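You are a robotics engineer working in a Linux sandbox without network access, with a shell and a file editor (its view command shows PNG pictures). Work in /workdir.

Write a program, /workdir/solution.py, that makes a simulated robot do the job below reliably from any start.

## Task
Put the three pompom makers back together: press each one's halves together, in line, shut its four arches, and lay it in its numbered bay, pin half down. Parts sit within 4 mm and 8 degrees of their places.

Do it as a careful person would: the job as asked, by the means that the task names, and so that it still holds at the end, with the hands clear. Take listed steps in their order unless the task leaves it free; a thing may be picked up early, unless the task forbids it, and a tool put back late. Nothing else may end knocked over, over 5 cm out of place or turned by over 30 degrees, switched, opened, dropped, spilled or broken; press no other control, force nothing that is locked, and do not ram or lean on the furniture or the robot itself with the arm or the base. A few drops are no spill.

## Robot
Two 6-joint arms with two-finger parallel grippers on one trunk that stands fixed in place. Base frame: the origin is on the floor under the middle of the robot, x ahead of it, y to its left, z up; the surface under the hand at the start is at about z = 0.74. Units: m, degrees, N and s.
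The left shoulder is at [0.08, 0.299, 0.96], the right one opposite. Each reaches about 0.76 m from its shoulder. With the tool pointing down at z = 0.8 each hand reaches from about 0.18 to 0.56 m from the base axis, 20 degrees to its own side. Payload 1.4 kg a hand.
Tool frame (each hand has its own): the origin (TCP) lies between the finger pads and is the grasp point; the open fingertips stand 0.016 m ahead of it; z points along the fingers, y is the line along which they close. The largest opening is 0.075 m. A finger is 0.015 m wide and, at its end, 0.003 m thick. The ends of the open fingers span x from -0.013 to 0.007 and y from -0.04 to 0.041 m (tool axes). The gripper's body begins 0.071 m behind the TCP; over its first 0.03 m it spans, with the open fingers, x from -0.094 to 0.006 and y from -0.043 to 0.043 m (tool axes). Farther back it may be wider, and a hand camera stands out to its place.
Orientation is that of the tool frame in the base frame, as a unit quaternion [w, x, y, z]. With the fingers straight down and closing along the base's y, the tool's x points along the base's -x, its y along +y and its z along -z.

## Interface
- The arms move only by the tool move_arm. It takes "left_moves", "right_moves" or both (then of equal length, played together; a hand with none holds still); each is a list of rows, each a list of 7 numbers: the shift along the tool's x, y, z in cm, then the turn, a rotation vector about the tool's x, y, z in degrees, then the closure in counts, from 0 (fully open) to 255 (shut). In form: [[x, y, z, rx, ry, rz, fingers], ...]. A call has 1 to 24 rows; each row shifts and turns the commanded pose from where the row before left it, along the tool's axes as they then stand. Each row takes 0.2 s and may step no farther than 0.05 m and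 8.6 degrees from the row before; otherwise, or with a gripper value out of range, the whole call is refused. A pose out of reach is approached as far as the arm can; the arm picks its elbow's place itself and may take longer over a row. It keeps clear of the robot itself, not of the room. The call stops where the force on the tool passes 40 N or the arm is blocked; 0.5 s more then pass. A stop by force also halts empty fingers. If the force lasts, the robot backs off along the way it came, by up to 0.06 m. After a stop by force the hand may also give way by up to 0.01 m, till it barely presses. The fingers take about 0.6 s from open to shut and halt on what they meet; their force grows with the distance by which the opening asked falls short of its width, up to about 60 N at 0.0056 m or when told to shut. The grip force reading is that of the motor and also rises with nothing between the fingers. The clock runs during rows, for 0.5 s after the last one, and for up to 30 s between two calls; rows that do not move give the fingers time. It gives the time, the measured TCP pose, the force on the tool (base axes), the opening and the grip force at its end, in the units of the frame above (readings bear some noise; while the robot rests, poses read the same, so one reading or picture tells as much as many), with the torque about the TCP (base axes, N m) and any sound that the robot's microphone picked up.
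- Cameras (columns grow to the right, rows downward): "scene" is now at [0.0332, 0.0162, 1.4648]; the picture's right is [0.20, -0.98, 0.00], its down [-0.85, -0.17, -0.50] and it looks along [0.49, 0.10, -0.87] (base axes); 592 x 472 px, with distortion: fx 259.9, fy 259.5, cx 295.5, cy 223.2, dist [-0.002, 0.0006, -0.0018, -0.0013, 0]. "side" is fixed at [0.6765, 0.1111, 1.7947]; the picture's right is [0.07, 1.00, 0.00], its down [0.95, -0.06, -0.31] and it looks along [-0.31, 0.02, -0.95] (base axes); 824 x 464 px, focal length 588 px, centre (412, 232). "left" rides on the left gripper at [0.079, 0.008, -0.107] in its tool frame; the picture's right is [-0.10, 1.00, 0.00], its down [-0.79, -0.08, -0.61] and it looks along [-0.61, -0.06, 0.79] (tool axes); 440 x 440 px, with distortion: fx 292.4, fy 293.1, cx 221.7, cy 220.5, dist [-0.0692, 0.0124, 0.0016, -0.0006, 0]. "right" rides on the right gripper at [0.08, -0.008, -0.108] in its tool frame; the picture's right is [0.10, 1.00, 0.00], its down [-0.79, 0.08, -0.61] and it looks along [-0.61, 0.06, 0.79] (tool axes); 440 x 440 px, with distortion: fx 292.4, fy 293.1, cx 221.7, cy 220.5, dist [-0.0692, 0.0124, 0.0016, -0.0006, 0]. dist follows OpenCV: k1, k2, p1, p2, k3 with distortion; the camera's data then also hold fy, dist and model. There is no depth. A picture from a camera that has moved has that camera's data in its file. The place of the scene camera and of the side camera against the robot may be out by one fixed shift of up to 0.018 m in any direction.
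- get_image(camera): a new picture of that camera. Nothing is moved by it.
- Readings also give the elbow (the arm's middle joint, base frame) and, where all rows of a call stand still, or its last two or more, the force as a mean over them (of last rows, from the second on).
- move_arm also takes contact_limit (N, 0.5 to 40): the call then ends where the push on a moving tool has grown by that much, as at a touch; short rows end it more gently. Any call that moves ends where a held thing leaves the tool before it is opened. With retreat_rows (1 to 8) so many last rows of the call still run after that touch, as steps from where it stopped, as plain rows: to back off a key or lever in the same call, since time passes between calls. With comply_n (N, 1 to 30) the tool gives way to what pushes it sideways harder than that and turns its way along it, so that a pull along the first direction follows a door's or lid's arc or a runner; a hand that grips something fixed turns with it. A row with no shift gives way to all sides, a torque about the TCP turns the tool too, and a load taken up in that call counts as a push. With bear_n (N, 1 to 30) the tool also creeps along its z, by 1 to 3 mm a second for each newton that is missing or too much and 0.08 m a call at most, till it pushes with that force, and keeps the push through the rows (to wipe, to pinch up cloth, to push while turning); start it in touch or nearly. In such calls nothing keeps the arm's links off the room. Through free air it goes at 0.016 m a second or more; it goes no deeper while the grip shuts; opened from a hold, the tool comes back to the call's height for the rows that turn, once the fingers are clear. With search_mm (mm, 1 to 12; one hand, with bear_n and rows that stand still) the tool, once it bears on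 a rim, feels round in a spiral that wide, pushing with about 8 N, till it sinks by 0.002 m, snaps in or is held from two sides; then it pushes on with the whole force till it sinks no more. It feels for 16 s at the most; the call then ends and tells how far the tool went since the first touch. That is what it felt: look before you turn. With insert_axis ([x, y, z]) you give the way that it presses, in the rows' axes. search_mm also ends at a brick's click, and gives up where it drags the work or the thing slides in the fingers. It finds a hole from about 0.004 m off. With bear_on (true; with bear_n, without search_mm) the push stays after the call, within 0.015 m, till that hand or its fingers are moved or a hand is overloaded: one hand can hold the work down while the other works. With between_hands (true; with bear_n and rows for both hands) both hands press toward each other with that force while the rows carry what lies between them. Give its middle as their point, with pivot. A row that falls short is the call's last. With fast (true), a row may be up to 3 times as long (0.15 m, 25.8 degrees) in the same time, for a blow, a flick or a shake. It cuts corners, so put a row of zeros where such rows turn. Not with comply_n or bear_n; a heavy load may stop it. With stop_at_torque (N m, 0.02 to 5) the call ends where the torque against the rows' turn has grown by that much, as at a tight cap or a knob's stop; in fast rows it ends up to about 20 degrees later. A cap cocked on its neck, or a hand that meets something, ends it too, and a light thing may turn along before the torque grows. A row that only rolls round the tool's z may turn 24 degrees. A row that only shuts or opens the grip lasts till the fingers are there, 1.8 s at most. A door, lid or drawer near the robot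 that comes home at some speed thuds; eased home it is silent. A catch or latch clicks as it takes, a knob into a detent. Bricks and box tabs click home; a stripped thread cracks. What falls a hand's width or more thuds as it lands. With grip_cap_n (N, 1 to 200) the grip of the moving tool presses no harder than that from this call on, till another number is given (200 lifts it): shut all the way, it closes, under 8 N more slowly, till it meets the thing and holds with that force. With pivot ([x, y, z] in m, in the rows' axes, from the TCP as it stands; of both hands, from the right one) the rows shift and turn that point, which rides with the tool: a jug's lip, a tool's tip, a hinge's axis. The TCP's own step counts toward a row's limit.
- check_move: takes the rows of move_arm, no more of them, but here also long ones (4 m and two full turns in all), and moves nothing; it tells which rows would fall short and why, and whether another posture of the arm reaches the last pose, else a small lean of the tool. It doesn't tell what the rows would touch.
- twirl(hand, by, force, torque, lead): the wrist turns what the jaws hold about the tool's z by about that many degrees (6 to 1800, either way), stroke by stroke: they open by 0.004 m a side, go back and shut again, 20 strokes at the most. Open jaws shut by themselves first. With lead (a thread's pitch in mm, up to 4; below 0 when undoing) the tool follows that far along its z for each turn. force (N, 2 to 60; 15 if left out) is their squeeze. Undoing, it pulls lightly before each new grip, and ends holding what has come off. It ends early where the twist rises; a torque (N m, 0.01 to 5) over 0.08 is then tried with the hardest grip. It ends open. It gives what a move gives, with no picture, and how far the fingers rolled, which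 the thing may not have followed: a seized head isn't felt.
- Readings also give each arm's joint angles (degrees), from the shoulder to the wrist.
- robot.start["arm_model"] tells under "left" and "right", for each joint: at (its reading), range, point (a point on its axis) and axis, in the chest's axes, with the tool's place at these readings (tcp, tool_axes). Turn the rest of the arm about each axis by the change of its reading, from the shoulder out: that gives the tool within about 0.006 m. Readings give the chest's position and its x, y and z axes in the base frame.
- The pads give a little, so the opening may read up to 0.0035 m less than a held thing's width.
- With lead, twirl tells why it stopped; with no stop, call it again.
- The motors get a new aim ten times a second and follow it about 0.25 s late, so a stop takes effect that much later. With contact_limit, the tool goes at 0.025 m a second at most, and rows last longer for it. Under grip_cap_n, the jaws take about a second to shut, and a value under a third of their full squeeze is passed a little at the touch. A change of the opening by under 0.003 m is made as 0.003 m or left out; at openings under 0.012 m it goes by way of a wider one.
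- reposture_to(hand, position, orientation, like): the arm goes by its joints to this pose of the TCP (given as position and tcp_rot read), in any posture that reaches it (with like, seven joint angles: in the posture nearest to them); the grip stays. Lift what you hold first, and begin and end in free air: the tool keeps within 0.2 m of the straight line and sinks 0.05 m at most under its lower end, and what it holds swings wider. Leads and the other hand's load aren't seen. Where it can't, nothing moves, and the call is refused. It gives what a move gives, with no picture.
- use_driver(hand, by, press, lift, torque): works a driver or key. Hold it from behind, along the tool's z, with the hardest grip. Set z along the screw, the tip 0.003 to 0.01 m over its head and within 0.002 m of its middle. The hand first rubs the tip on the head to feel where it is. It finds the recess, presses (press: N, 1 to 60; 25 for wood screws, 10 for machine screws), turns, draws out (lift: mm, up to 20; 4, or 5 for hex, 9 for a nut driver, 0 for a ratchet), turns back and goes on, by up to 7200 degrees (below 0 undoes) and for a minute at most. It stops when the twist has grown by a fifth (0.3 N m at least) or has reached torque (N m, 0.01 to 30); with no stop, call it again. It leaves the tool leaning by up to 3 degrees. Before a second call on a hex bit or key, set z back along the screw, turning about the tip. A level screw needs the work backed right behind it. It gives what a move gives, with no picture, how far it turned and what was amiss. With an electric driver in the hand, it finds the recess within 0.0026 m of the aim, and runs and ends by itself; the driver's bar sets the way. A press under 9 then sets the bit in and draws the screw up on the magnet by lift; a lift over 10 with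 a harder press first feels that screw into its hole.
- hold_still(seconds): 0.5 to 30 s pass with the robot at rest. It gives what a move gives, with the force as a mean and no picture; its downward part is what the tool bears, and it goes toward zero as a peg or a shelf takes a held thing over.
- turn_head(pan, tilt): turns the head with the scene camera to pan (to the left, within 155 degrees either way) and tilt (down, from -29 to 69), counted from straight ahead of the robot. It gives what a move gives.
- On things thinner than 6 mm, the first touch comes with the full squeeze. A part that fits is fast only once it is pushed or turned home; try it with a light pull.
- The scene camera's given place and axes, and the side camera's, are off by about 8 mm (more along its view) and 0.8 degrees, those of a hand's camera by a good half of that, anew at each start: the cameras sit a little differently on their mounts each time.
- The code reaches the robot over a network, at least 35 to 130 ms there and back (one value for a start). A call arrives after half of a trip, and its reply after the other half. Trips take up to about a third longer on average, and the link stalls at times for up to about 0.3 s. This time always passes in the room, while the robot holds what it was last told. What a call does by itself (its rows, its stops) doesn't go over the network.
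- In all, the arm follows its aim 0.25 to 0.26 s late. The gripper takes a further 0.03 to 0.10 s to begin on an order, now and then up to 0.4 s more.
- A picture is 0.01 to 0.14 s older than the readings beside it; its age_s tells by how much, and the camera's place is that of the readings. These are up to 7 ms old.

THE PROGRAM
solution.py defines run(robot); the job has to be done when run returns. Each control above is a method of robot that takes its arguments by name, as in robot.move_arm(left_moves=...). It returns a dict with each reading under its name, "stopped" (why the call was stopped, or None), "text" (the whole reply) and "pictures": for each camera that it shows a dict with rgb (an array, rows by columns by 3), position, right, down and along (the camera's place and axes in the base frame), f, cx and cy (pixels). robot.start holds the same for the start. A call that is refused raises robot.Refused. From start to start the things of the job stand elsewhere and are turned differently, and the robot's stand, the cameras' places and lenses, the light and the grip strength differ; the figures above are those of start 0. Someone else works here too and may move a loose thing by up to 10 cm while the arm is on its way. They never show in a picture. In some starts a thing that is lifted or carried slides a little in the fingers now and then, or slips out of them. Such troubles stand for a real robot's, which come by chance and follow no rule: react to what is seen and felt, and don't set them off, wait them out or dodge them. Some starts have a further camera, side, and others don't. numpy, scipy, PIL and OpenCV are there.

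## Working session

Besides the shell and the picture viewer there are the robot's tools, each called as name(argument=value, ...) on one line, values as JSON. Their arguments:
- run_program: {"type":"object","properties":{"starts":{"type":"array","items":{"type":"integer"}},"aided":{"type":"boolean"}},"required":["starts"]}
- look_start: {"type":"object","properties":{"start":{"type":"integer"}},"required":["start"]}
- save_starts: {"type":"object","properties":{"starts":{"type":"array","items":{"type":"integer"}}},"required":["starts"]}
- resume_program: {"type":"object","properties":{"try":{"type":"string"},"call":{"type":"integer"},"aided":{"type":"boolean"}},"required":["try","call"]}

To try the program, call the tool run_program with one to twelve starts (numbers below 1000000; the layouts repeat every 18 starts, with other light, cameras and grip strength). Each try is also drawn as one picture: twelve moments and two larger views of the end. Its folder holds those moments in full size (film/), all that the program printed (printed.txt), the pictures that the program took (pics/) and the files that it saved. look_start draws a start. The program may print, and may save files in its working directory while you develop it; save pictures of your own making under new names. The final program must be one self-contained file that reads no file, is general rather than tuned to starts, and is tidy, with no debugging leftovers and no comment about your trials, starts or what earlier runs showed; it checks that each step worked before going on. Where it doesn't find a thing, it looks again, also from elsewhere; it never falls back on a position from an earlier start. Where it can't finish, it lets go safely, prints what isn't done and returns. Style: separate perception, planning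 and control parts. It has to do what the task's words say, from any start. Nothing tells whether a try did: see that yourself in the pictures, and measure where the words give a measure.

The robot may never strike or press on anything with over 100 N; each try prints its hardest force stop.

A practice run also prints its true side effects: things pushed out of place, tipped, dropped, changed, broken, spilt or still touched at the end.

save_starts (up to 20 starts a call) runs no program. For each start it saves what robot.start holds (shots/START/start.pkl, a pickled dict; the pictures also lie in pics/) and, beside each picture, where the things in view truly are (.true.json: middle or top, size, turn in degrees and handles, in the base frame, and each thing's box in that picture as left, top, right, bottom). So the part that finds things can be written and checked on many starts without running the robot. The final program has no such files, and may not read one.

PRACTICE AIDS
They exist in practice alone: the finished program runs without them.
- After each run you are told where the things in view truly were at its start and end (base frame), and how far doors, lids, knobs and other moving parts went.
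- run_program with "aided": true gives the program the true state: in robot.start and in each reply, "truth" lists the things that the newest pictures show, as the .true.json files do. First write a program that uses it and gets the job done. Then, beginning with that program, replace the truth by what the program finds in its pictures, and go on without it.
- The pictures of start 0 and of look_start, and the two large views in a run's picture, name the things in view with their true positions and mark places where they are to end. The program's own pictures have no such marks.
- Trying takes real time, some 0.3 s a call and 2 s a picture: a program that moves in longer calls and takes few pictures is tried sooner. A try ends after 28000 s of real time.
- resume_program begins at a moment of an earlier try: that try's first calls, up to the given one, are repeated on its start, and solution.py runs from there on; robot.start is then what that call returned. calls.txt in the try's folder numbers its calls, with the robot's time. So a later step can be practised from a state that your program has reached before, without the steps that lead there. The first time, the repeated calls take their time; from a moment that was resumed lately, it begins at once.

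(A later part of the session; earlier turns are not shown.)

View /workdir/runs/055_start1106/film.png

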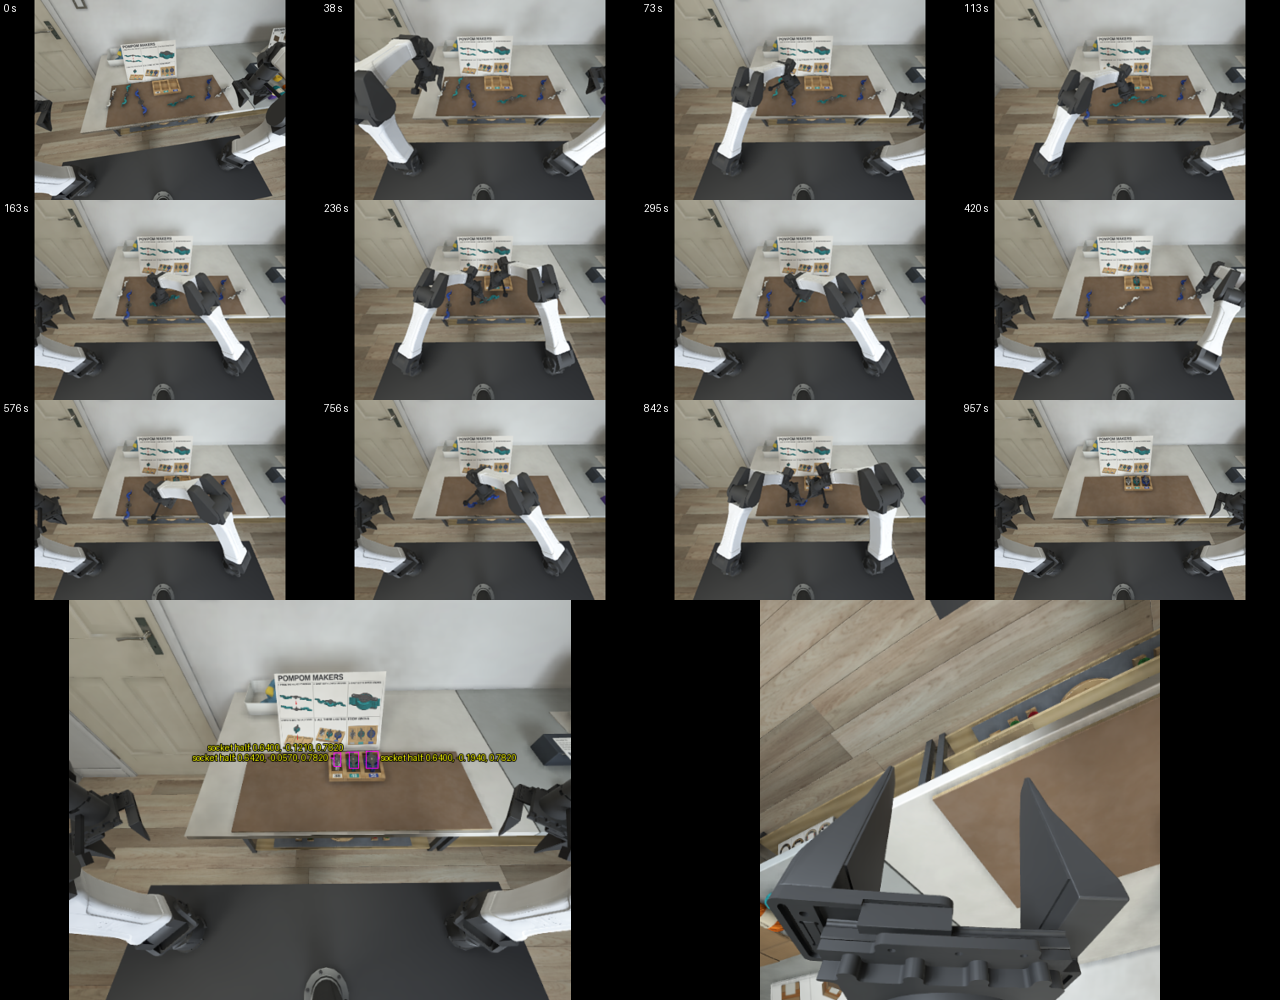

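```bash
cd /workdir; sed -n 420,850p solution.py
```

```text
class View:
    """An undistorted picture with its camera and the pixels that are of use."""

    def __init__(self, picture, camera):
        self.camera = camera
        self.focal = np.array([picture["f"], picture.get("fy", picture["f"])])
        self.centre = np.array([picture["cx"], picture["cy"]])
        lens = np.array([[self.focal[0], 0, self.centre[0]], [0, self.focal[1], self.centre[1]], [0, 0, 1]])
        self.size = np.array(picture["rgb"].shape[1::-1])
        maps = cv2.initUndistortRectifyMap(lens, np.array(picture.get("dist", [0] * 5), float), None, lens,
                                           tuple(self.size), cv2.CV_32FC1)
        self.image = cv2.remap(np.float32(picture["rgb"]), *maps, cv2.INTER_CUBIC, None, cv2.BORDER_REPLICATE).clip(0, 255)
        self.usable = cv2.remap(np.ones(self.image.shape[:2], np.float32), *maps, cv2.INTER_NEAREST)
        self.fingers, self.clear_of_fingers = [], np.ones_like(self.usable)
        self.board, self.traits = np.ones_like(self.usable), colour_traits(blur(self.image, 0.7))

    def project(self, points):
        local = apply(inverse(self.camera), points)
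        depth = np.maximum(local[..., 2:], 1e-3)
        return local[..., :2] / depth * self.focal + self.centre, depth[..., 0]

    def hide(self, corners, mask=None):
        """Leaves out whatever lies behind the convex solid with these corners."""
        steps = np.linspace(0, 1, 6)[:, None, None, None]
        pixels, depth = self.project((corners[:, None] * steps + corners * (1 - steps)).reshape(-1, 3))
        if (depth > 0.015).sum() > 2:
            cv2.fillConvexPoly(self.usable if mask is None else mask, cv2.convexHull(np.int32(pixels[depth > 0.015])), 0)

    def mark_board(self, board):
        """Finds the pixels behind which the board lies, and takes all colours against the bare board nearby."""
        pixels = np.dstack(np.meshgrid(*map(np.arange, self.size)))
        rays = np.dstack([(pixels - self.centre) / self.focal, np.ones(pixels.shape[:2])]) @ self.camera[:3, :3].T
        ground = self.camera[:3, 3] + rays * (BOARD_TOP - self.camera[2, 3]) / np.minimum(rays[..., 2:], -1e-3)
        inner = on_board(board, ground, 0.03) & (self.usable * self.clear_of_fingers > 0)
        if inner.sum() < 1000:
            return
        self.traits -= np.median(self.traits[inner], 0)
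        redness = redness_of(self.traits)
        brown = np.uint8(on_board(board, ground, -0.03) & (redness > -0.16) & (cv2.dilate(redness, np.ones((7, 7))) < 0.2))
        _, patches = cv2.connectedComponents(cv2.morphologyEx(brown, cv2.MORPH_OPEN, np.ones((3, 3))))
        brown = np.isin(patches, patches[inner]) & (patches > 0)
        if brown.any():
            self.board = cv2.fillConvexPoly(np.zeros_like(self.usable), cv2.convexHull(cv2.findNonZero(np.uint8(brown))), 1)
            bare = np.float32(brown & (np.abs(self.traits) < (0.1, 0.08, 0.7)).all(2))
            self.traits -= blur(self.traits * bare[..., None], 20) / (blur(bare, 20) + 0.02)[..., None]

    def silhouette(self, faces, thickness=1):
        pixels, depth = self.project(faces)
        corners = np.int32(pixels[depth.min(1) > 0.02] * 8)
        return cv2.polylines(np.zeros_like(self.usable), list(corners), True, 1, thickness, shift=3)


def rasterise(pixels, depth, width, height):
    """Index of the nearest triangle (-1 for none) and its inverse depth at each pixel."""
    def spans(first, count):
        return np.arange(count.sum()) - np.repeat(np.cumsum(count) - count - first, count)

    def safe(divisor):
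        return np.where(np.abs(divisor) < 1e-9, 1e-9, divisor)

    def whole(values, limit):
        return np.clip(np.ceil(values), 0, limit).astype(int)

    top = whole(pixels[..., 1].min(1), height)
    rows = whole(pixels[..., 1].max(1), height) - top
    face, y = np.repeat(np.arange(len(pixels)), rows), spans(top, rows)
    a = pixels[face]
    b = np.roll(a, 1, 1)
    along = (y[:, None] - a[..., 1]) / safe(b[..., 1] - a[..., 1])
    crossing, x = (along >= 0) & (along <= 1), a[..., 0] + along * (b[..., 0] - a[..., 0])
    left = whole(np.where(crossing, x, 1e9).min(1), width)
    count = np.maximum(whole(np.where(crossing, x, -1e9).max(1), width) - left, 0)
    corners = np.dstack([pixels, 1 / depth])
    normal = np.cross(corners[:, 1] - corners[:, 0], corners[:, 2] - corners[:, 0])
    slope = -normal[:, :2] / safe(normal[:, 2:])
    offset = corners[:, 0, 2] - (slope * pixels[:, 0]).sum(1)
    x = spans(left, count)
    nearness = np.repeat(offset[face] + slope[face, 1] * y, count) + np.repeat(slope[face, 0], count) * x
    keys = (np.clip(nearness, 0, 1e3) * 1e5).astype(np.int64) << 16 | np.repeat(face + 1, count)
    buffer = np.zeros(width * height, np.int64)
    np.maximum.at(buffer, np.repeat(y * width, count) + x, keys)
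    buffer = buffer.reshape(height, width)
    return (buffer & 65535) - 1, (buffer >> 16) * 1e-5


class Patch:
    """The part of a view around some bodies, at a given pixel size."""

    def __init__(self, view, bodies, scale, shade):
        pixels, depth = view.project(np.concatenate([body.faces()[:, 0] for body in bodies]))
        pixels, margin = pixels[depth > 0.02], 10 + 4 * scale
        if not len(pixels):
            raise Setback("the thing is behind the camera")
        self.view, self.scale = view, scale
        self.corner = np.clip(pixels.min(0) - margin, 0, view.size).astype(int)
        self.width, self.height = (np.clip(pixels.max(0) + margin, 0, view.size).astype(int) - self.corner) // scale
        if min(self.width, self.height) < 4:
            raise Setback("the thing is out of view")
        window = np.s_[self.corner[1]:self.corner[1] + self.height * scale, self.corner[0]:self.corner[0] + self.width * scale]
        image = view.image[window]
        if not shade:
            image = 100 * (image + 8) / (image + 8).mean(2, keepdims=True)
        self.image = blur(self.shrink(image), 0.55 if scale == 1 else 0.9)
        self.usable = self.shrink(view.usable[window])
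        self.softness = 0.8 if scale == 1 else 1.0
        board = blur(self.shrink(view.board[window]), self.softness)
        self.grounds = [ground for ground in (board, 1 - board) if ground.max() > 0.01]

    def shrink(self, image):
        return cv2.resize(image, (self.width, self.height), interpolation=cv2.INTER_AREA)


class Rendering:
    """Bodies drawn into a patch at twice its resolution, in the colours that the patch shows there."""

    def __init__(self, patch, bodies):
        self.patch, self.bodies = patch, bodies
        self._draw()
        self._paint()

    def _draw(self):
        patch, view = self.patch, self.patch.view
        faces = np.concatenate([body.faces() for body in self.bodies])
        normals = np.cross(faces[:, 1] - faces[:, 0], faces[:, 2] - faces[:, 0])
        pixels, depth = view.project(faces)
        facing = np.flatnonzero(((normals * (faces[:, 0] - view.camera[:3, 3])).sum(1) < -1e-14) & (depth.min(1) > 0.02))
        samples = (pixels[facing] - patch.corner + 0.5) * 2 / patch.scale - 0.5
        ids, self.nearness = rasterise(samples, depth[facing], 2 * patch.width, 2 * patch.height)
        shown = np.bincount(ids.ravel() + 1, minlength=len(facing) + 1)[1:] > 0
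        if shown.sum() < 10:
            raise Setback("the thing is out of view")
        self.ids = np.r_[0, np.cumsum(shown)][ids + 1]
        shown = facing[shown]
        self.centres = faces[shown].mean(1)
        self.normals = normals[shown] / np.linalg.norm(normals[shown], axis=1)[:, None]
        self.owner = np.repeat(np.arange(len(self.bodies)), [len(body.mesh.faces) for body in self.bodies])[shown]
        self.material = np.concatenate([body.mesh.material for body in self.bodies])[shown]
        self.link = np.concatenate([body.mesh.link for body in self.bodies])[shown]

    def _paint(self):
        """Faces of one material that lie near each other and face the same way share their colour."""
        patch, fine = self.patch, self.patch.scale == 1
        cover = blur(patch.shrink(np.float32(self.ids > 0)), patch.softness)
        bare = (cover < 0.04) * patch.usable
        self.background = sum(ground[..., None] * filled_in(patch.image, bare * (ground > 0.95), 2.0 if fine else 5.0)
                              for ground in patch.grounds)
        rows, columns = np.nonzero(self.ids)
        face, pixel = self.ids[rows, columns] - 1, rows // 2 * patch.width + columns // 2
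        gather = sparse.csr_matrix((patch.usable.ravel()[pixel] + np.float32(1e-4), (face, pixel)),
                                   shape=(len(self.centres), patch.width * patch.height))
        bend, reach = (0.3, 0.015) if fine else (0.8, 0.06)
        traits = np.float32(np.c_[self.normals / bend, (self.centres - self.centres.mean(0)) / reach])
        kinds = self.material + 16 * self.owner
        share = []
        for kind in np.unique(kinds):
            own = np.flatnonzero(kinds == kind)
            norm = (traits[own] ** 2).sum(1) / 2
            likeness = np.exp(traits[own] @ traits[own].T - norm[:, None] - norm) + 1e-4
            share.append((own, likeness / (likeness @ np.asarray(gather[own].sum(1)))))
        self.colours, residual = np.zeros((len(self.centres) + 1, 3), np.float32), patch.image
        for _ in range(3):
            sums = gather @ residual.reshape(-1, 3)
            for own, weights in share:
                self.colours[own + 1] = (self.colours[own + 1] + weights @ sums[own]).clip(0, 255)
            self.image = blur(patch.shrink(self.colours[self.ids]), patch.softness) + (1 - cover)[..., None] * self.background
            residual = patch.image - self.image

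    def zone(self, chosen):
        """How far each usable pixel is covered by the chosen faces."""
        return self.patch.shrink(np.float32(np.r_[False, chosen][self.ids])) * self.patch.usable

    def telling(self):
        """The usable pixels, less the labels' digits, which are not drawn."""
        return self.patch.usable * (blur(self.zone(self.material == DIGITS), 1.3) < 0.1)

    def sensitivity(self, count):
        """Change of each pixel's opponent colours with each freedom of the first bodies."""
        patch, view = self.patch, self.patch.view
        rates = []
        for index, body in enumerate(self.bodies[:count]):
            rates.append(body.motion(self.centres, self.link) * (self.owner == index)[:, None, None])
        rates = np.concatenate(rates, 1) @ view.camera[:3, :3]
        local = apply(inverse(view.camera), self.centres)[:, None]
        across = rates[..., :2] - rates[..., 2:] * local[..., :2] / local[..., 2:]
        flow = np.float32(across / local[..., 2:] * view.focal / patch.scale)
        total = 0
        for axis, (down, right) in enumerate(((0, 1), (1, 0))):
            y, x = np.nonzero(self.ids[:2 * patch.height - down, :2 * patch.width - right] != self.ids[down:, right:])
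            a, b, behind = self.ids[y, x], self.ids[y + down, x + right], self.background[y // 2, x // 2]
            step = np.where(a[:, None] > 0, self.colours[a], behind) - np.where(b[:, None] > 0, self.colours[b], behind)
            front = np.where(self.nearness[y, x] > self.nearness[y + down, x + right], a, b) - 1
            change = flow[front, :, axis, None] * (step @ OPPONENT.T)[:, None] / 4
            pixel = np.r_[y // 2 * patch.width + x // 2, (y + down) // 2 * patch.width + (x + right) // 2]
            spread = sparse.csr_matrix((np.ones(len(pixel), np.float32), (pixel, np.tile(np.arange(len(a)), 2))),
                                       shape=(patch.width * patch.height, len(a)))
            total = total + spread @ change.reshape(len(a), flow.shape[1] * 3)
        total = blur(total.reshape(patch.height, patch.width, -1), patch.softness)
        return total.reshape(patch.width * patch.height, -1, 3), flow

    def agreement(self, owner):
        """Share of the picture's fine structure around a body that the rendering explains."""
        near = (blur(self.zone(self.owner == owner), 1.5) > 0.08) & (blur(self.telling(), 1.5) > 0.9)
        images = blur(self.patch.image, 0.7), blur(self.image, 0.7)
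        seen, drawn = (((image - blur(image, 2.5)) @ OPPONENT.T)[near] for image in images)
        return float((seen * drawn).sum() / np.sqrt((seen ** 2).sum() * (drawn ** 2).sum() + 1e-9)) * self.presence(owner)

    def presence(self, owner):
        """0 for a part that has merely taken on the colours of the ground around it, 1 for one that stands out."""
        own = self.zone(self.owner == owner) > 0.5
        if not len(self.bodies[owner].angles) or not own.any():
            return float(own.any())
        contrast = (colour_traits(self.patch.image[own]) - colour_traits(self.background[own])) * (1, 1, 0.5)
        return float(ramp(np.median(np.linalg.norm(contrast, axis=1)), 0.03, 0.1))


@dataclass
class Fit:
    body: Body
    covariance: np.ndarray
    agreement: float


def freedom(body, slide=0.015, rise=0.015, tilt=0.08, spin=0.08, swing=0.2):
    """How far a body and its arches may be from a guess."""
    return np.r_[slide, slide, rise, tilt, tilt, spin, [swing] * len(body.angles)]


def fit_bodies(view, guesses, still=(), stages=WIDE_BY_SHADE, freedoms=None):
    """Moves the guessed bodies, as far as their freedoms allow, till their rendering matches the view."""
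    freedoms = freedoms or [freedom(body) for body in guesses]
    stiffness, ends = np.concatenate(freedoms) ** -2.0, np.cumsum([len(f) for f in freedoms])
    bodies = list(guesses)
    for scale, iterations, shade in stages:
        patch = Patch(view, bodies, scale, shade)
        for _ in range(iterations):
            drawn = Rendering(patch, bodies + list(still) + view.fingers)
            slopes, flow = drawn.sensitivity(len(bodies))
            residual = (patch.image - drawn.image) @ OPPONENT.T
            if scale == 1:
                residual -= 0.8 * blur(residual, 4)
            counted = drawn.telling() if scale == 1 else patch.usable
            active = np.flatnonzero(blur(drawn.zone(drawn.owner < len(bodies)), 1.3) * counted > 0.02)
            if len(active) < 20:
                raise Setback("the thing is hidden")
            gain = 1 / (blur(np.maximum(patch.image, drawn.image).mean(2), 2).ravel()[active] + 40)
            misfit = ((residual.reshape(-1, 3)[active] * gain[:, None]) ** 2).sum(1)
            noise = np.percentile(misfit, 75) + 1e-6
            doubt = 1 + misfit / (noise * (6 if scale == 1 else 20))
            weight = gain * np.sqrt(patch.usable.ravel()[active] / doubt / (10 * noise))
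            rows = np.float64(slopes[active] * weight[:, None, None]).transpose(1, 0, 2).reshape(len(stiffness), -1)
            strayed = np.concatenate([body.change_from(guess) for body, guess in zip(bodies, guesses)])
            covariance = np.linalg.inv(rows @ rows.T + np.diag(stiffness))
            step = 1.4 * covariance @ (rows @ (residual.reshape(-1, 3)[active] * weight[:, None]).ravel() - stiffness * strayed)
            bodies = [body.changed(change) for body, change in zip(bodies, np.split(step, ends))]
            moved = np.linalg.norm(np.einsum("fpa,p->fa", flow, step), axis=1)[drawn.owner < len(bodies)]
            if np.sqrt(np.mean(moved ** 2)) < (0.03 if scale == 1 else 0.06):
                break
    return [Fit(body, covariance[end - len(free):end, end - len(free):end], drawn.agreement(index))
            for index, (body, free, end) in enumerate(zip(bodies, freedoms, ends))]


def best_fits(view, guesses, freedoms, schedules, still=(), enough=0.75):
    """Tries one schedule of pixel sizes after another till the first body fits well."""
    tried = []
    for stages in schedules:
        tried.append(fit_bodies(view, guesses, still, stages, freedoms))
        *earlier, latest = (fits[0] for fits in tried)
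        if latest.agreement > enough or any(np.abs(latest.body.change_from(fit.body)).max() < 3e-3 for fit in earlier):
            break
    return max(tried, key=lambda fits: fits[0].agreement)


# =============================================================================================
# Perception: finding things by their colour and outline
# =============================================================================================

CELL = 2 * MM
YAW_STEP = 5 * DEG
SEARCHED_BEYOND = np.array([0.015, 0.125])      # the board's long edges and its ends
ARCH_COLOUR = {38: "white", 48: "teal", 58: "blue"}


def colours_in(view):
    """How far each pixel has each colour; off the board, on the bright table, white tells nothing."""
    green, blue, light = np.moveaxis(view.traits, 2, 0)
    colours = {"blue": ramp(blue, 0.35, 0.7), "wood": ramp(blue, -0.05, -0.14)}
    colours["teal"] = ramp(green, 0.4, 0.75) * (1 - colours["blue"])
    dull = 1 - colours["blue"] - colours["teal"]
    paleness = green + blue + 0.2 * light.clip(0)
    plain, table = ramp(paleness, 0.1, 0.3) * dull * view.board, dull * (1 - view.board)
    return colours | {"white": plain * ramp(light, -0.05, 0.3), "brown": ramp(paleness, 0.12, 0.05) * view.board,
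                      "grey": plain * ramp(light, 0.3, 0.05) + table * ramp(light, 0.5, 0.2), "plain": plain, "table": table}


def rectangle(x, y, half_x, half_y):
    return np.array([[[x - half_x, y - half_y], [x + half_x, y - half_y], [x + half_x, y + half_y], [x - half_x, y + half_y]]])


def stencil(outlines, yaw, reach):
    """The area of these flat polygons, turned by yaw, on a grid of cells around their origin."""
    cells = int(reach / CELL)
    mask = np.zeros((2 * cells + 1, 2 * cells + 1), np.uint8)
    for outline in (outlines @ rotation((0, 0, yaw))[:2, :2].T / CELL + cells)[..., ::-1]:
        cv2.fillConvexPoly(mask, np.int32(outline * 16), 1, shift=4)
    return mask


def contrast_kernel(mask):
    """Mean inside the mask's edge less the mean in a band around it."""
    away, within = (cv2.distanceTransform(area, cv2.DIST_L2, 3) for area in (1 - mask, mask))
    inside, band = (within > 0) & (within < 12), (away > 1.5) & (away < 6)
    return np.float32(inside / inside.sum() - band / band.sum())


def response(evidence, kernel):
    return cv2.filter2D(evidence, -1, kernel, borderType=cv2.BORDER_CONSTANT)


def peaks(score, count):
    score = score.copy()
    for _ in range(count):
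        cell = np.unravel_index(np.argmax(score), score.shape)
        yield float(score[cell]), cell
        cv2.circle(score, (int(cell[1]), int(cell[0])), int(0.025 / CELL), -9, -1)


@lru_cache(None)
def part_kernels(size):
    """Kernels for the hub at each yaw and for an arch, about its hinge, at each direction."""
    mesh = part_mesh(size, "pin")
    upward = np.cross(mesh.faces[:, 1] - mesh.faces[:, 0], mesh.faces[:, 2] - mesh.faces[:, 0])[:, 2] > 1e-10
    hub, arch = mesh.faces[upward & (mesh.link == 0), :, :2], mesh.faces[upward & (mesh.link == 1), :, :2] - mesh.hinges[0, :2]
    reach = hinge_reach(size)
    return ([contrast_kernel(stencil(hub, yaw, reach + 0.02)) for yaw in np.arange(0, np.pi, YAW_STEP)],
            [contrast_kernel(stencil(arch, yaw, 2 * reach + 0.025)) for yaw in np.arange(0, 2 * np.pi, YAW_STEP)])


def grid(low, high, height):
    xs, ys = (np.arange(a, b, CELL) for a, b in zip(low, high))
    return np.stack(np.meshgrid(xs, ys, [height], indexing="ij"), -1)[:, :, 0]


def laid_flat(view, layers, points):
    """Layers of the view at a grid of points, and how sharply each point is seen (0 for not at all)."""
    pixels, depth = view.project(points)
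    pixels = np.float32(pixels.clip(-9, 9999))
    softening = max(0.3, 0.4 * CELL * view.focal[0] / max(np.median(depth), 0.3))
    seen = np.uint8(cv2.remap(view.usable * view.clear_of_fingers, pixels, None, cv2.INTER_NEAREST) * (depth > 0.02))
    sharpness = ramp(cv2.distanceTransform(seen, cv2.DIST_L2, 3), 1, 20) * np.maximum(depth, 0.02) ** -3.0
    return [cv2.remap(blur(layer, softening), pixels, None, cv2.INTER_LINEAR) for layer in layers], np.float32(sharpness)


def find_board(view):
    """Score and pose of the brown work board."""
    points = grid((0.1, -0.85), (0.9, 0.85), BOARD_TOP)
    (redness,), sharpness = laid_flat(view, [redness_of(view.traits)], points)
    brown = ramp(redness, *np.percentile(redness[sharpness > 0], (30, 90))) * (sharpness > 0)
    found = []
    for yaw in np.arange(-10, 11, 2) * DEG:
        (score, cell), = peaks(response(brown, contrast_kernel(stencil(rectangle(0, 0, *BOARD_HALF), yaw, 0.49))), 1)
        found.append((score, level(*points[cell], yaw)))
    return max(found, key=lambda entry: entry[0])


class TopView:
    """Views laid flat at some height and merged, as evidence for each colour; known faces are left out."""

    def __init__(self, views, board, height, known=np.zeros((0, 3, 3))):
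        self.points = grid(board[:2, 3] - BOARD_HALF - 0.14, board[:2, 3] + BOARD_HALF + 0.14, BOARD_TOP + height)
        self.board, self.known, self.off_limits = board, known, ~on_board(board, self.points, -SEARCHED_BEYOND)
        names, total, self.sharpness = ("white", "teal", "blue", "grey", "wood"), 0, {}
        for view in views:
            colours, unknown = colours_in(view), 1 - view.silhouette(known, 3)
            layers, self.sharpness[view] = laid_flat(view, [colours[name] * unknown for name in names], self.points)
            total = total + np.array(layers) * self.sharpness[view] ** 4
        self.colours = dict(zip(names, total / (sum(sharpness ** 4 for sharpness in self.sharpness.values()) + 1e-6)))
        # Along the board's long edges the table would pass for white arches; past its ends they show only by their shade.
        inner, within_ends = (on_board(board, self.points, np.array([margin, 0])) for margin in (0.02, -np.inf))
        self.colours["white"] = self.colours["white"] * inner + self.colours["grey"] * ~within_ends * 0.6

    def rule_out_behind(self, holder):
        local = apply(inverse(holder), self.points)
        self.off_limits |= (local[..., 0] > HOLDER_HALF[0] - 0.02) & (np.abs(local[..., 1]) < HOLDER_HALF[1] + 0.01)

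    def resting_height(self, kind, x, y):
        """Beside the board a part lies lower, with one end or both on the table."""
        return BOARD_TOP + REST[kind] - 5 * MM * (not on_board(self.board, (x, y, BOARD_TOP)))

    def cells(self, points):
        cells = np.rint((points[..., :2] - self.points[0, 0, :2]) / CELL).astype(int)
        return tuple(cells.clip(0, np.subtract(self.points.shape[:2], 1)).T)

    def best_views(self, body):
        cells = self.cells(body.faces()[::20, 0])
        merit = {view: np.mean(sharpness[cells] ** 0.2) for view, sharpness in self.sharpness.items()}
        return sorted((view for view in merit if merit[view] >= 0.7 * max(merit.values())), key=merit.get, reverse=True)

    def find_parts(self, size, count, openings=(WIDE_OPEN,)):
        """The best places for a half or a maker: (score, x, y, yaw, arch angles)."""
        hubs, arches = part_kernels(size)
        margin = int(hinge_reach(size) / CELL) + 2
        arches = [np.pad(response(self.colours[ARCH_COLOUR[size]], kernel), margin) for kernel in arches]
        rows, columns = self.points.shape[:2]

        def swings(index, end, cells=np.s_[:, :]):
            row, column = np.rint(polar(hinge_reach(size) / CELL, index * YAW_STEP + end * np.pi)).astype(int) + margin
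            directions = np.rint(index + (np.array(openings) + end * np.pi) / YAW_STEP).astype(int) % len(arches)
            return np.array([arches[d][row:row + rows, column:column + columns][cells] for d in directions])

        scores = []
        for index, kernel in enumerate(hubs):
            hub, arms = response(self.colours["grey"], kernel), swings(index, 0).max(0) + swings(index, 1).max(0)
            scores.append((hub + arms + np.minimum(hub, arms)) / 4)
        found = []
        for score, cell in peaks(np.max(scores, 0) - self.off_limits, count):
            index = int(np.argmax([layer[cell] for layer in scores]))
            liking = np.equal(openings, max(openings)) * (0.05 if on_board(self.board, self.points[cell]) else 1)
            angles = [openings[np.argmax(swings(index, end, cell) + liking)] for end in (0, 1)]
            found.append((score, *self.points[cell][:2], index * YAW_STEP, angles))
        return found

    def find_holder(self):
        """The likeliest pose of the holder, by its wood and its three labels."""
        shapes = [("wood", rectangle(0, 0, *HOLDER_HALF), 1 / 2)]
        shapes += [(ARCH_COLOUR[size], rectangle(-0.0565, BAY_PLACE[size][1], 0.009, 0.018), 1 / 6) for size in SIZES]
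        found = []
        for yaw in np.arange(-60 * DEG, 61 * DEG, YAW_STEP):
            (score, cell), = peaks(sum(weight * response(self.colours[colour], contrast_kernel(stencil(outline, yaw, 0.145)))
                                       for colour, outline, weight in shapes) - self.off_limits, 1)
```

```bash
cd /workdir; sed -n 850,1290p solution.py
```

```text
                                       for colour, outline, weight in shapes) - self.off_limits, 1)
            found.append((score, level(*self.points[cell][:2], BOARD_TOP, yaw)))
        return max(found, key=lambda entry: entry[0])[1]


# =============================================================================================
# Perception: telling what a thing is
# =============================================================================================

ANY_OPENING = tuple(np.arange(0, 171, 10) * DEG)


@dataclass
class Sighting:
    name: tuple
    view: View
    fit: Fit


class ColourEvidence:
    """Where a view shows the colour of one size's arches, and where what they lie on; other things' faces are left out."""

    def __init__(self, view, size, others):
        colours, colour = colours_in(view), ARCH_COLOUR[size]
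        self.view, self.weight = view, view.usable * view.clear_of_fingers * (1 - view.silhouette(others, 3))
        self.white = colour == "white"
        self.alike = colours["plain"] + colours["table"] if self.white else colours[colour]
        self.grey = colours["plain"] + colours["table"] - ramp(view.traits[..., 2], 0.25, 0.5)
        self.vote = ((self.alike - colours["brown"] - colours["table"]) * self.weight).ravel()

    def bears_out(self, fit):
        """Whether the hub is grey and the arches have their colour; the closer the fit, the less grey will do."""
        faces, arches = fit.body.faces(), fit.body.mesh.link > 0
        hub, arms = (self.view.silhouette(faces[chosen]) * self.weight for chosen in (~arches, arches))
        # The pale table along the board's edge can pass for white arches that are shut, but it has no dark hub.
        doubtful = self.white and fit.body.angles.min() < 90 * DEG and not self.view.board[hub + arms > 0].all()
        dark = np.average(self.view.traits[..., 2] < -0.04, weights=hub * (1 - arms) + 1e-9) > 0.25 and (hub > arms).any()
        return (np.average(self.grey, weights=hub + 1e-6) > np.interp(fit.agreement, (0.78, 0.95), (0.35, 0.1))
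                and np.average(self.alike, weights=arms * (1 - hub) + 1e-6) > 0.2 and (dark or not doubtful))

    def hides_wood(self, fit):
        """Whether what should stand out of the holder is any less red than the holder."""
        faces = fit.body.faces()
        shown = self.view.silhouette(faces[faces[..., 2].min(1) > BOARD_TOP + HOLDER_TOP + 2 * MM]) * self.weight
        return shown.any() and np.average(redness_of(self.view.traits), weights=shown) < 0.03

    def likeliest_angles(self, body):
        """The angles at which the arches best cover their colour, found for one end after the other."""
        def area(faces, chosen):
            return self.view.silhouette(faces[chosen]).ravel() > 0

        angles, swung = body.angles.copy(), [Body(body.mesh, body.pose, 0 * body.angles + angle).faces() for angle in ANY_OPENING]
        liking = np.r_[0.15, 0.03, np.zeros(len(swung) - 2), 0.04]      # for as it is, shut and wide open
        for end in (0, 1):
            faces, links = Body(body.mesh, body.pose, angles).faces(), np.arange(end, len(angles), 2) + 1
            areas = np.array([[area(option, body.mesh.link == link) for option in (faces, *swung)] for link in links])
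            shown = np.flatnonzero(areas.any((0, 1)) & ~area(faces, ~np.isin(body.mesh.link, links)))
            (lower, upper), vote = np.float32(areas[..., shown])[[0, -1]], self.vote[shown]
            score = ((lower @ vote)[:, None] + upper @ vote - (lower * vote) @ upper.T) / (lower.sum(1).max() + 1)
            score += liking[:, None] + liking + np.eye(len(liking)) * (9 if len(links) == 1 else 0.03)
            for link, choice in zip(links, np.unravel_index(np.argmax(score), score.shape)):
                angles[link - 1] = (body.angles[link - 1], *ANY_OPENING)[choice]
        return angles

    def corrected(self, fit):
        """The fit, made anew if an arch stands quite elsewhere."""
        angles = self.likeliest_angles(fit.body) if fit.agreement > 0.5 else fit.body.angles
        if np.abs(angles - fit.body.angles).max() < 12 * DEG:
            return fit
        guess = Body(fit.body.mesh, fit.body.pose, angles)
        anew, = best_fits(self.view, [guess], [freedom(guess, 6 * MM, 6 * MM, 0.04, swing=0.1)], (NEAR_BY_COLOUR, NEAR_BY_SHADE))
        return anew if anew.agreement > fit.agreement - 0.02 else fit


def convincing(fit, name, tracked=False):
    """Whether a fit can be trusted; less will do for a thing that was only just measured."""
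    return fit.agreement > (0.4 if name == HOLDER else 0.5 if tracked else 0.62)


def sight(top, name, guess, holder=None, **limits):
    """A sighting of the named thing close to a guess, on the board or in a holder, or None; in doubt, a second view is asked."""
    sightings = []
    for view in top.best_views(guess)[:2]:
        try:
            schedules = [NEAR_BY_SHADE, NEAR_BY_COLOUR] + [WIDE_BY_COLOUR] * (name == HOLDER)
            fit, = best_fits(view, [guess], [freedom(guess, **limits)], schedules, [holder] if holder else [], 0.86)
            evidence = name != HOLDER and ColourEvidence(view, name[0], top.known)
            fit = evidence.corrected(fit) if evidence and not holder else fit
        except Setback:
            continue
        risen = abs(fit.body.change_from(guess)[2])
        astray = risen > 1.2 * limits["rise"] + 2 * MM or top.off_limits[top.cells(fit.body.pose[:3, 3])]
        shows = not evidence or (evidence.hides_wood if holder else evidence.bears_out)(fit)
        if convincing(fit, name) and shows and not astray:
            sightings.append(Sighting(name, view, fit))
        if sightings and fit.agreement > 0.8 or fit.agreement < 0.5:
            break
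    return best_of(sightings)


def best_of(sightings):
    return max(filter(None, sightings), key=lambda sighting: sighting.fit.agreement, default=None)


def recognise_parts(top, size, kinds, openings, taken):
    """At each likely place that is not taken, the kind of part that fits best."""
    taken = list(taken)
    for score, x, y, yaw, angles in top.find_parts(size, 12, openings):
        guesses = {kind: Body(part_mesh(size, kind), level(x, y, top.resting_height(kind, x, y), yaw),
                              angles * (1 + (kind == "maker"))) for kind in kinds}
        if score > 0.14 and not any(covers(body, (x, y), 12 * MM) for body in taken):
            sighting = best_of(sight(top, (size, kind), guess, slide=0.01, rise=0.008, tilt=0.05, swing=0.08)
                               for kind, guess in guesses.items())
            if sighting and sighting.fit.agreement > 0.9:
                taken.append(sighting.fit.body)
            yield sighting

# =============================================================================================
# Calibration: where the hands and their cameras truly are
# =============================================================================================

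MOVING_JOINTS = [0, 1, 3, 4, 5, 6]
ELBOW, WRIST = 2, 3
LEAST_BEND = 31 * DEG                   # a straighter elbow follows its commands poorly
EASY_POSTURE = np.array([0, 20, 90, 60, 90, 0]) * DEG


class ArmModel:
    """Kinematics of one arm, as read and as corrected by the errors estimated so far."""

    OFFSETS, GAINS, BASE, CAMERA = slice(0, 6), slice(6, 12), slice(12, 18), slice(18, 24)
    SPREAD = np.r_[np.array([1.5, 2, 2, 4, 2.5, 2.5]) * DEG, [0.002, 0.008, 0.008, 0.01, 0.005, 0.003],
                   [0.015] * 3, [0.5 * DEG] * 3, [0.005] * 3, [0.5 * DEG] * 3]

    def __init__(self, start, side):
        model = start["arm_model"][side]
        chest = pose(start["chest position"], np.array(start["chest axes"]).T)
        self.rest = np.array(model["at"])[MOVING_JOINTS] * DEG
        self.limits = np.array(model["range"])[MOVING_JOINTS] * DEG
        self.limits[ELBOW, 0] = LEAST_BEND
        self.points = apply(chest, np.array(model["point"])[MOVING_JOINTS])
        self.axes = np.array(model["axis"])[MOVING_JOINTS] @ chest[:3, :3].T
        self.axes /= np.linalg.norm(self.axes, axis=1)[:, None]
        self.tool_at_rest = chest @ pose(model["tcp"], Rotation.from_matrix(np.array(model["tool_axes"]).T).as_matrix())
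        self.twists = np.zeros((6, 4, 4))
        self.twists[:, :3, :3], self.twists[:, :3, 3] = np.cross(np.eye(3), self.axes[:, None]), np.cross(self.points, self.axes)
        self.errors = np.zeros(len(self.SPREAD))
        self.given_mount = inverse(self.tool(self.rest, False)) @ camera_pose(start["pictures"][side])

    def forward(self, joints, true=True):
        """Pose of the tool and its rates of change with the joints, for one posture or many."""
        errors = self.errors * true
        swings = (joints - self.rest + errors[self.OFFSETS] + errors[self.GAINS] * (joints - EASY_POSTURE))[..., None, None]
        steps = np.eye(4) + np.sin(swings) * self.twists + (1 - np.cos(swings)) * (self.twists @ self.twists)
        links = [displaced(pose(self.points[0]), errors[self.BASE]) @ pose(-self.points[0])]
        for joint in range(6):
            links.append(links[-1] @ steps[..., joint, :, :])
        tool, links = links[-1] @ self.tool_at_rest, np.stack(links[1:], -3)
        axes = (links[..., :3, :3] @ self.axes[..., None])[..., 0]
        levers = tool[..., None, :3, 3] - (links[..., :3, :3] @ self.points[..., None])[..., 0] - links[..., :3, 3]
        return tool, np.concatenate([np.cross(axes, levers), axes], -1).swapaxes(-1, -2)

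    def tool(self, joints, true=True):
        return self.forward(joints, true)[0]

    def solve(self, goals, seeds, within=2e-5, rounds=25):
        """Joints for many tool poses, and which of them are reached."""
        joints, pending = np.array(seeds, float), np.arange(len(goals))
        for _ in range(rounds):
            if not len(pending):
                break
            tools, rates = self.forward(joints[pending])
            errors = difference(tools, goals[pending])
            far = np.abs(errors).max(1) > within
            pending, rates, errors = pending[far], rates[far], errors[far, :, None]
            steps = np.linalg.solve(rates.swapaxes(1, 2) @ rates + 1e-5 * np.eye(6), rates.swapaxes(1, 2) @ errors)[..., 0]
            steps *= np.minimum(1, 0.5 / np.abs(steps).max(1, keepdims=True))
            joints[pending] = np.clip(joints[pending] + steps, *self.limits.T)
        return joints, ~np.isin(np.arange(len(goals)), pending)

    def posture(self, goals):
        """A first guess of the joints for these tool poses."""
        outward = goals[:, :2, 3] - 0.2 * goals[:, :2, 2] - self.points[0, :2]
        bearing = np.arctan2(outward[:, 1], outward[:, 0])
        seeds = np.tile(EASY_POSTURE, (len(goals), 1))
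        seeds[:, 0] = bearing * self.axes[0, 2]
        seeds[:, 5] = wrap(bearing - heading_of(goals)) * (self.axes[5] @ self.tool_at_rest[:3, 2])
        return seeds

    def reach(self, goal, seed=None):
        """Joints for one tool pose."""
        joints, reached = self.solve(goal[None], self.posture(goal[None]) if seed is None else [seed])
        if not reached[0]:
            raise Setback("a place is out of reach")
        return joints[0]

    def ease(self, joints):
        """How far the joints are from their limits."""
        return np.minimum(joints - self.limits[:, 0], self.limits[:, 1] - joints).min(-1)

    def mount(self):
        return displaced(self.given_mount, self.errors[self.CAMERA])

    def camera(self, joints):
        return self.tool(joints) @ self.mount()

    def sensitivity(self, joints, point):
        """How a point fixed to the camera shifts and turns with each error."""
        def about(centre):
            return np.block([[np.eye(3), np.cross(np.eye(3), point - centre).T], [np.zeros((3, 3)), np.eye(3)]])

        tool, rates = self.forward(joints)
        rates = about(tool[:3, 3]) @ rates
        return np.c_[rates, rates * (joints - EASY_POSTURE), about(self.points[0]),
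                     about(apply(tool, self.mount()[:3, 3])) @ np.kron(np.eye(2), tool[:3, :3])]


@dataclass(eq=False)
class Landmark:
    """The level pose of a thing for as long as it lies still."""
    pose: np.ndarray


@dataclass
class Record:
    """A sighting of a landmark; whitening scales its misfit by its noise, the three parts that tell of the level first."""
    arm: ArmModel
    joints: np.ndarray
    in_camera: np.ndarray
    landmark: Landmark
    whitening: np.ndarray


class Calibration:
    """Fits both arms' errors to the latest sightings of things that lie level on the board; stray sightings count little."""

    PLAY = np.r_[1.2 * MM, 1.2 * MM, 0.8 * MM, [0.45 * DEG] * 3]
    LEVEL_FIRST, FREE = [2, 3, 4, 0, 1, 5], [0, 1, 5]
    MEMORY = 80

    def __init__(self, arms):
        self.arms, self.landmarks, self.records, self.tips = list(arms), {}, [], {}

    def forget(self, name):
        self.landmarks.pop(name, None)

    def see_fingers(self, arm, tip_in_camera):
        """Takes in where the camera sees the point between the fingertips."""
        self.tips[arm] = tip_in_camera

    def see_lying(self, arm, joints, name, in_camera, fit, height):
        """Takes in a sighting of a thing that should lie level with its origin at this height."""
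        seen = arm.camera(joints) @ in_camera
        place, known = level(*seen[:2, 3], height, yaw_of(seen)), self.landmarks.get(name)
        if not known or distance(known.pose, place) > 0.08 or abs(wrap(yaw_of(known.pose) - yaw_of(place))) > 20 * DEG:
            self.landmarks[name] = Landmark(place)
        ray = np.r_[(seen - arm.camera(joints))[:3, 3], 0, 0, 0]
        noise = 4 * fit.covariance[:6, :6] + np.diag(self.PLAY ** 2) + np.outer(ray, ray) * 0.005 ** 2
        noise *= np.interp(fit.agreement, (0.6, 0.85), (3, 1)) ** 2
        order = np.eye(6)[self.LEVEL_FIRST]
        whitening = np.linalg.solve(np.linalg.cholesky(order @ noise @ order.T), order)
        self.records = self.records[1 - self.MEMORY:] + [Record(arm, joints, in_camera, self.landmarks[name], whitening)]

    def _slot(self, arm):
        return self.arms.index(arm) * len(arm.SPREAD) + np.arange(len(arm.SPREAD))

    def _firm_equations(self, count):
        """Misfits and their rates of change for what is never in doubt: errors are small, and the fingertips are on the tool."""
        spread = np.tile(ArmModel.SPREAD, len(self.arms))
        misfits = [np.concatenate([arm.errors for arm in self.arms]) / spread]
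        rates = [np.eye(len(spread), count) / spread[:, None]]
        for arm, tip in self.tips.items():
            mount, rate = arm.mount(), np.zeros((3, count))
            rate[:, self._slot(arm)[arm.CAMERA]] = np.c_[np.eye(3), np.cross(np.eye(3), mount[:3, :3] @ tip).T]
            misfits.append((apply(mount, tip) - (0, 0, TIP)) / (0.4 * MM))
            rates.append(rate / (0.4 * MM))
        return np.concatenate(misfits), np.concatenate(rates)

    def _sighting_equations(self, slots, count):
        misfits, rates = np.zeros((len(self.records), 6)), np.zeros((len(self.records), 6, count))
        for record, misfit, rate in zip(self.records, misfits, rates):
            seen = record.arm.camera(record.joints) @ record.in_camera
            misfit[:] = record.whitening @ difference(record.landmark.pose, seen)
            rate[:, self._slot(record.arm)] = record.whitening @ record.arm.sensitivity(record.joints, seen[:3, 3])
            rate[:, slots[record.landmark]] = -record.whitening[:, self.FREE]
        return misfits, rates

    def solve(self):
        """Least squares, reweighted first mildly and then sharply against sightings that disagree; the latest count most."""
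        landmarks, first = dict.fromkeys(record.landmark for record in self.records), len(self.arms) * len(ArmModel.SPREAD)
        slots = {landmark: first + 3 * index + np.arange(3) for index, landmark in enumerate(landmarks)}
        count, freshness = first + 3 * len(slots), 0.5 + 0.5 * 0.8 ** np.arange(len(self.records))[::-1, None]
        weights = np.ones((len(self.records), 6))
        for sharpness in (0.5, 1):
            firm, firm_rates = self._firm_equations(count)
            misfits, rates = self._sighting_equations(slots, count)
            for _ in range(10):
                roots = np.sqrt(weights * freshness)
                rows = np.r_[firm_rates, (rates * roots[..., None]).reshape(-1, count)]
                change = -np.linalg.solve(rows.T @ rows, rows.T @ np.r_[firm, (misfits * roots).ravel()])
                left = np.cumsum((misfits + rates @ change) ** 2, 1)[:, [2, 2, 2, 5, 5, 5]]
                weights = (1 + left / 9) ** -sharpness
            for arm in self.arms:
                arm.errors = arm.errors + change[self._slot(arm)]
            for landmark, slot in slots.items():
                landmark.pose = displaced(landmark.pose, change[slot] @ np.eye(6)[self.FREE])


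# =============================================================================================
# Control: one arm with its gripper and camera
# =============================================================================================

SIDES = {"left": 1, "right": -1}
OWN_GRIPPER = np.r_[box_corners((7,), (-100, 100), (-47, -80)), box_corners((-40,), (-100, 100), (-77, -80))]
FINGER_HULL = np.r_[box_corners((-5.5, 8.5), (0, 2.5), (16,)), box_corners((-52, 11), (0, 19), (-50,))]
BODY_HULLS = (np.r_[box_corners((-52, 11), (-25, 25), (-50,)), box_corners((-95, 11), (-50, 50), (-71, -200))],
              box_corners((0, 100), (-30, 30), (-90, -140)))


def finger_hulls(gap):
    return [(FINGER_HULL + (0, gap / 2, 0)) * (1, side, 1) for side in (1, -1)]


class HandView(View):
    """A picture of a hand's camera, with the hand's own body and the other hand left out."""

    def __init__(self, hand, picture):
        super().__init__(picture, hand.arm.camera(hand.joints))
        self.arm, self.joints, self.gap = hand.arm, hand.joints, hand.gap
        self.hide(apply(hand.pose, OWN_GRIPPER))
        for hull in finger_hulls(hand.gap):
            self.hide(apply(hand.pose, hull), self.clear_of_fingers)
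        for hull in (*finger_hulls(hand.partner.gap), *BODY_HULLS):
            self.hide(apply(hand.partner.pose, hull))
        self.follow_calibration()

    def follow_calibration(self):
        self.camera = self.arm.camera(self.joints)
        self.fingers = [Body(finger_mesh(self.gap), self.arm.tool(self.joints))]


@dataclass
class Load:
    """A part in the fingers: its body in the tool frame, its width, and a pose of the tool at which it can be put down."""
    name: tuple
    body: Body
    width: float
    rest: np.ndarray


class Hand:
    """Brings the tool to true poses in spite of soft joints and friction."""

    FRICTION = np.array([0.27, 0.7, 0.43, 0.4, 0.33, 0.42]) * DEG       # how far each joint trails its command
    STIFFNESS = np.array([80, 80, 80, 10, 10, 10])                      # N m per radian
    STILL = 0.05 * DEG
    NUDGING = [2, 3, 4]                                                 # joints with short levers

    def __init__(self, robot, side):
        self.robot, self.side, self.sign = robot, side, SIDES[side]
        self.arm = ArmModel(robot.start, side)
        self.joints, self.lead = self.arm.rest, np.zeros(6)             # the command is joints + lead
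        self.closure, self.heard, self.load, self.partner = 0, "", None, None
        self.home = shift(0.23, 0.46 * self.sign, 0.95) @ tool_down(0.6 * self.sign)
        self._read(robot.start)

    @property
    def pose(self):
        return self.arm.tool(self.joints)

    @property
    def parked(self):
        return distance(self.pose, self.home) < 0.06

    @property
    def carried(self):
        return self.load.body.at(self.pose @ self.load.body.pose)

    def holding_at(self, place):
        """The tool pose that has the load at this place."""
        return place @ inverse(self.load.body.pose)

    def _read(self, reply):
        """Takes the joint readings, refined by the position reading."""
        def reading(name):
            return np.array(reply[f"{self.side}_{name}"])

        joints = reading("joint angles")[MOVING_JOINTS] * DEG
        tool, rates = self.arm.forward(joints, False)
        joints += np.linalg.pinv(rates[:3]) @ (reading("position") - tool[:3, 3])
        self.lead, self.joints = self.lead - (joints - self.joints), joints
        self.gap = float(reading("finger_gap"))

    def _in_rows(self, commands):
        """The commands, with more in between where a step is too long for one row."""
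        rows = [self.joints + self.lead]
        for command in commands:
            step = difference(*self.arm.tool(np.array([rows[-1], command]), False))
            count = int(max(np.linalg.norm(step[:3]) / 0.045, np.linalg.norm(step[3:]) / (8 * DEG))) + 1
            rows += list(np.linspace(rows[-1], command, count + 1)[1:])
        return rows[1:]

    def _send(self, commands, **options):
        """Commands these joint angles, row by row."""
        commands = self._in_rows(commands)
        for first in range(0, len(commands), 24):
            part = np.array([self.joints + self.lead, *commands[first:first + 24]])
            poses = self.arm.tool(part, False)
            steps = np.linalg.inv(poses[:-1]) @ poses[1:]
            rows = [[*row, self.closure] for row in np.c_[steps[:, :3, 3] * 100, rotation_vector(steps) / DEG].tolist()]
            try:
                reply = self.robot.move_arm(**{self.side + "_moves": rows}, **options)
            except self.robot.Refused as refusal:
                raise Setback(f"the {self.side} hand's move was refused: {refusal}") from refusal
            self.lead = part[-1] - self.joints
            self._read(reply)
            self.partner._read(reply)
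            self.heard = reply["text"].partition("heard:")[2].partition("\n")[0]
            fell_short = f"{self.side} hand out of reach" in reply["text"] and np.ptp(part, axis=0).max() > 2 * DEG
            trouble = reply["stopped"] or fell_short and "out of reach"
            if trouble:
                self.lead = np.zeros(6)
            if reply["stopped"]:
                self.partner.lead = np.zeros(6)
            if self.load and self.gap < self.load.width - 4 * MM:
                self.load, trouble = None, "the part slipped out"
            if trouble:
                raise Setback(f"the {self.side} hand was stopped: {trouble}")

    def _track(self, goals, step):
        """Joint angles along straight lines through the goals."""
        track, here = [self.joints], self.pose
        for goal in goals:
            change = difference(here, goal)
            count = int(max(np.linalg.norm(change[:3]) / step, np.linalg.norm(change[3:]) / (6 * DEG))) + 1
            for share in np.arange(1, count + 1) / count:
                track.append(self.arm.reach(displaced(here, change * share), track[-1]))
            here = goal
        return track

    def _unwinding(self):
```

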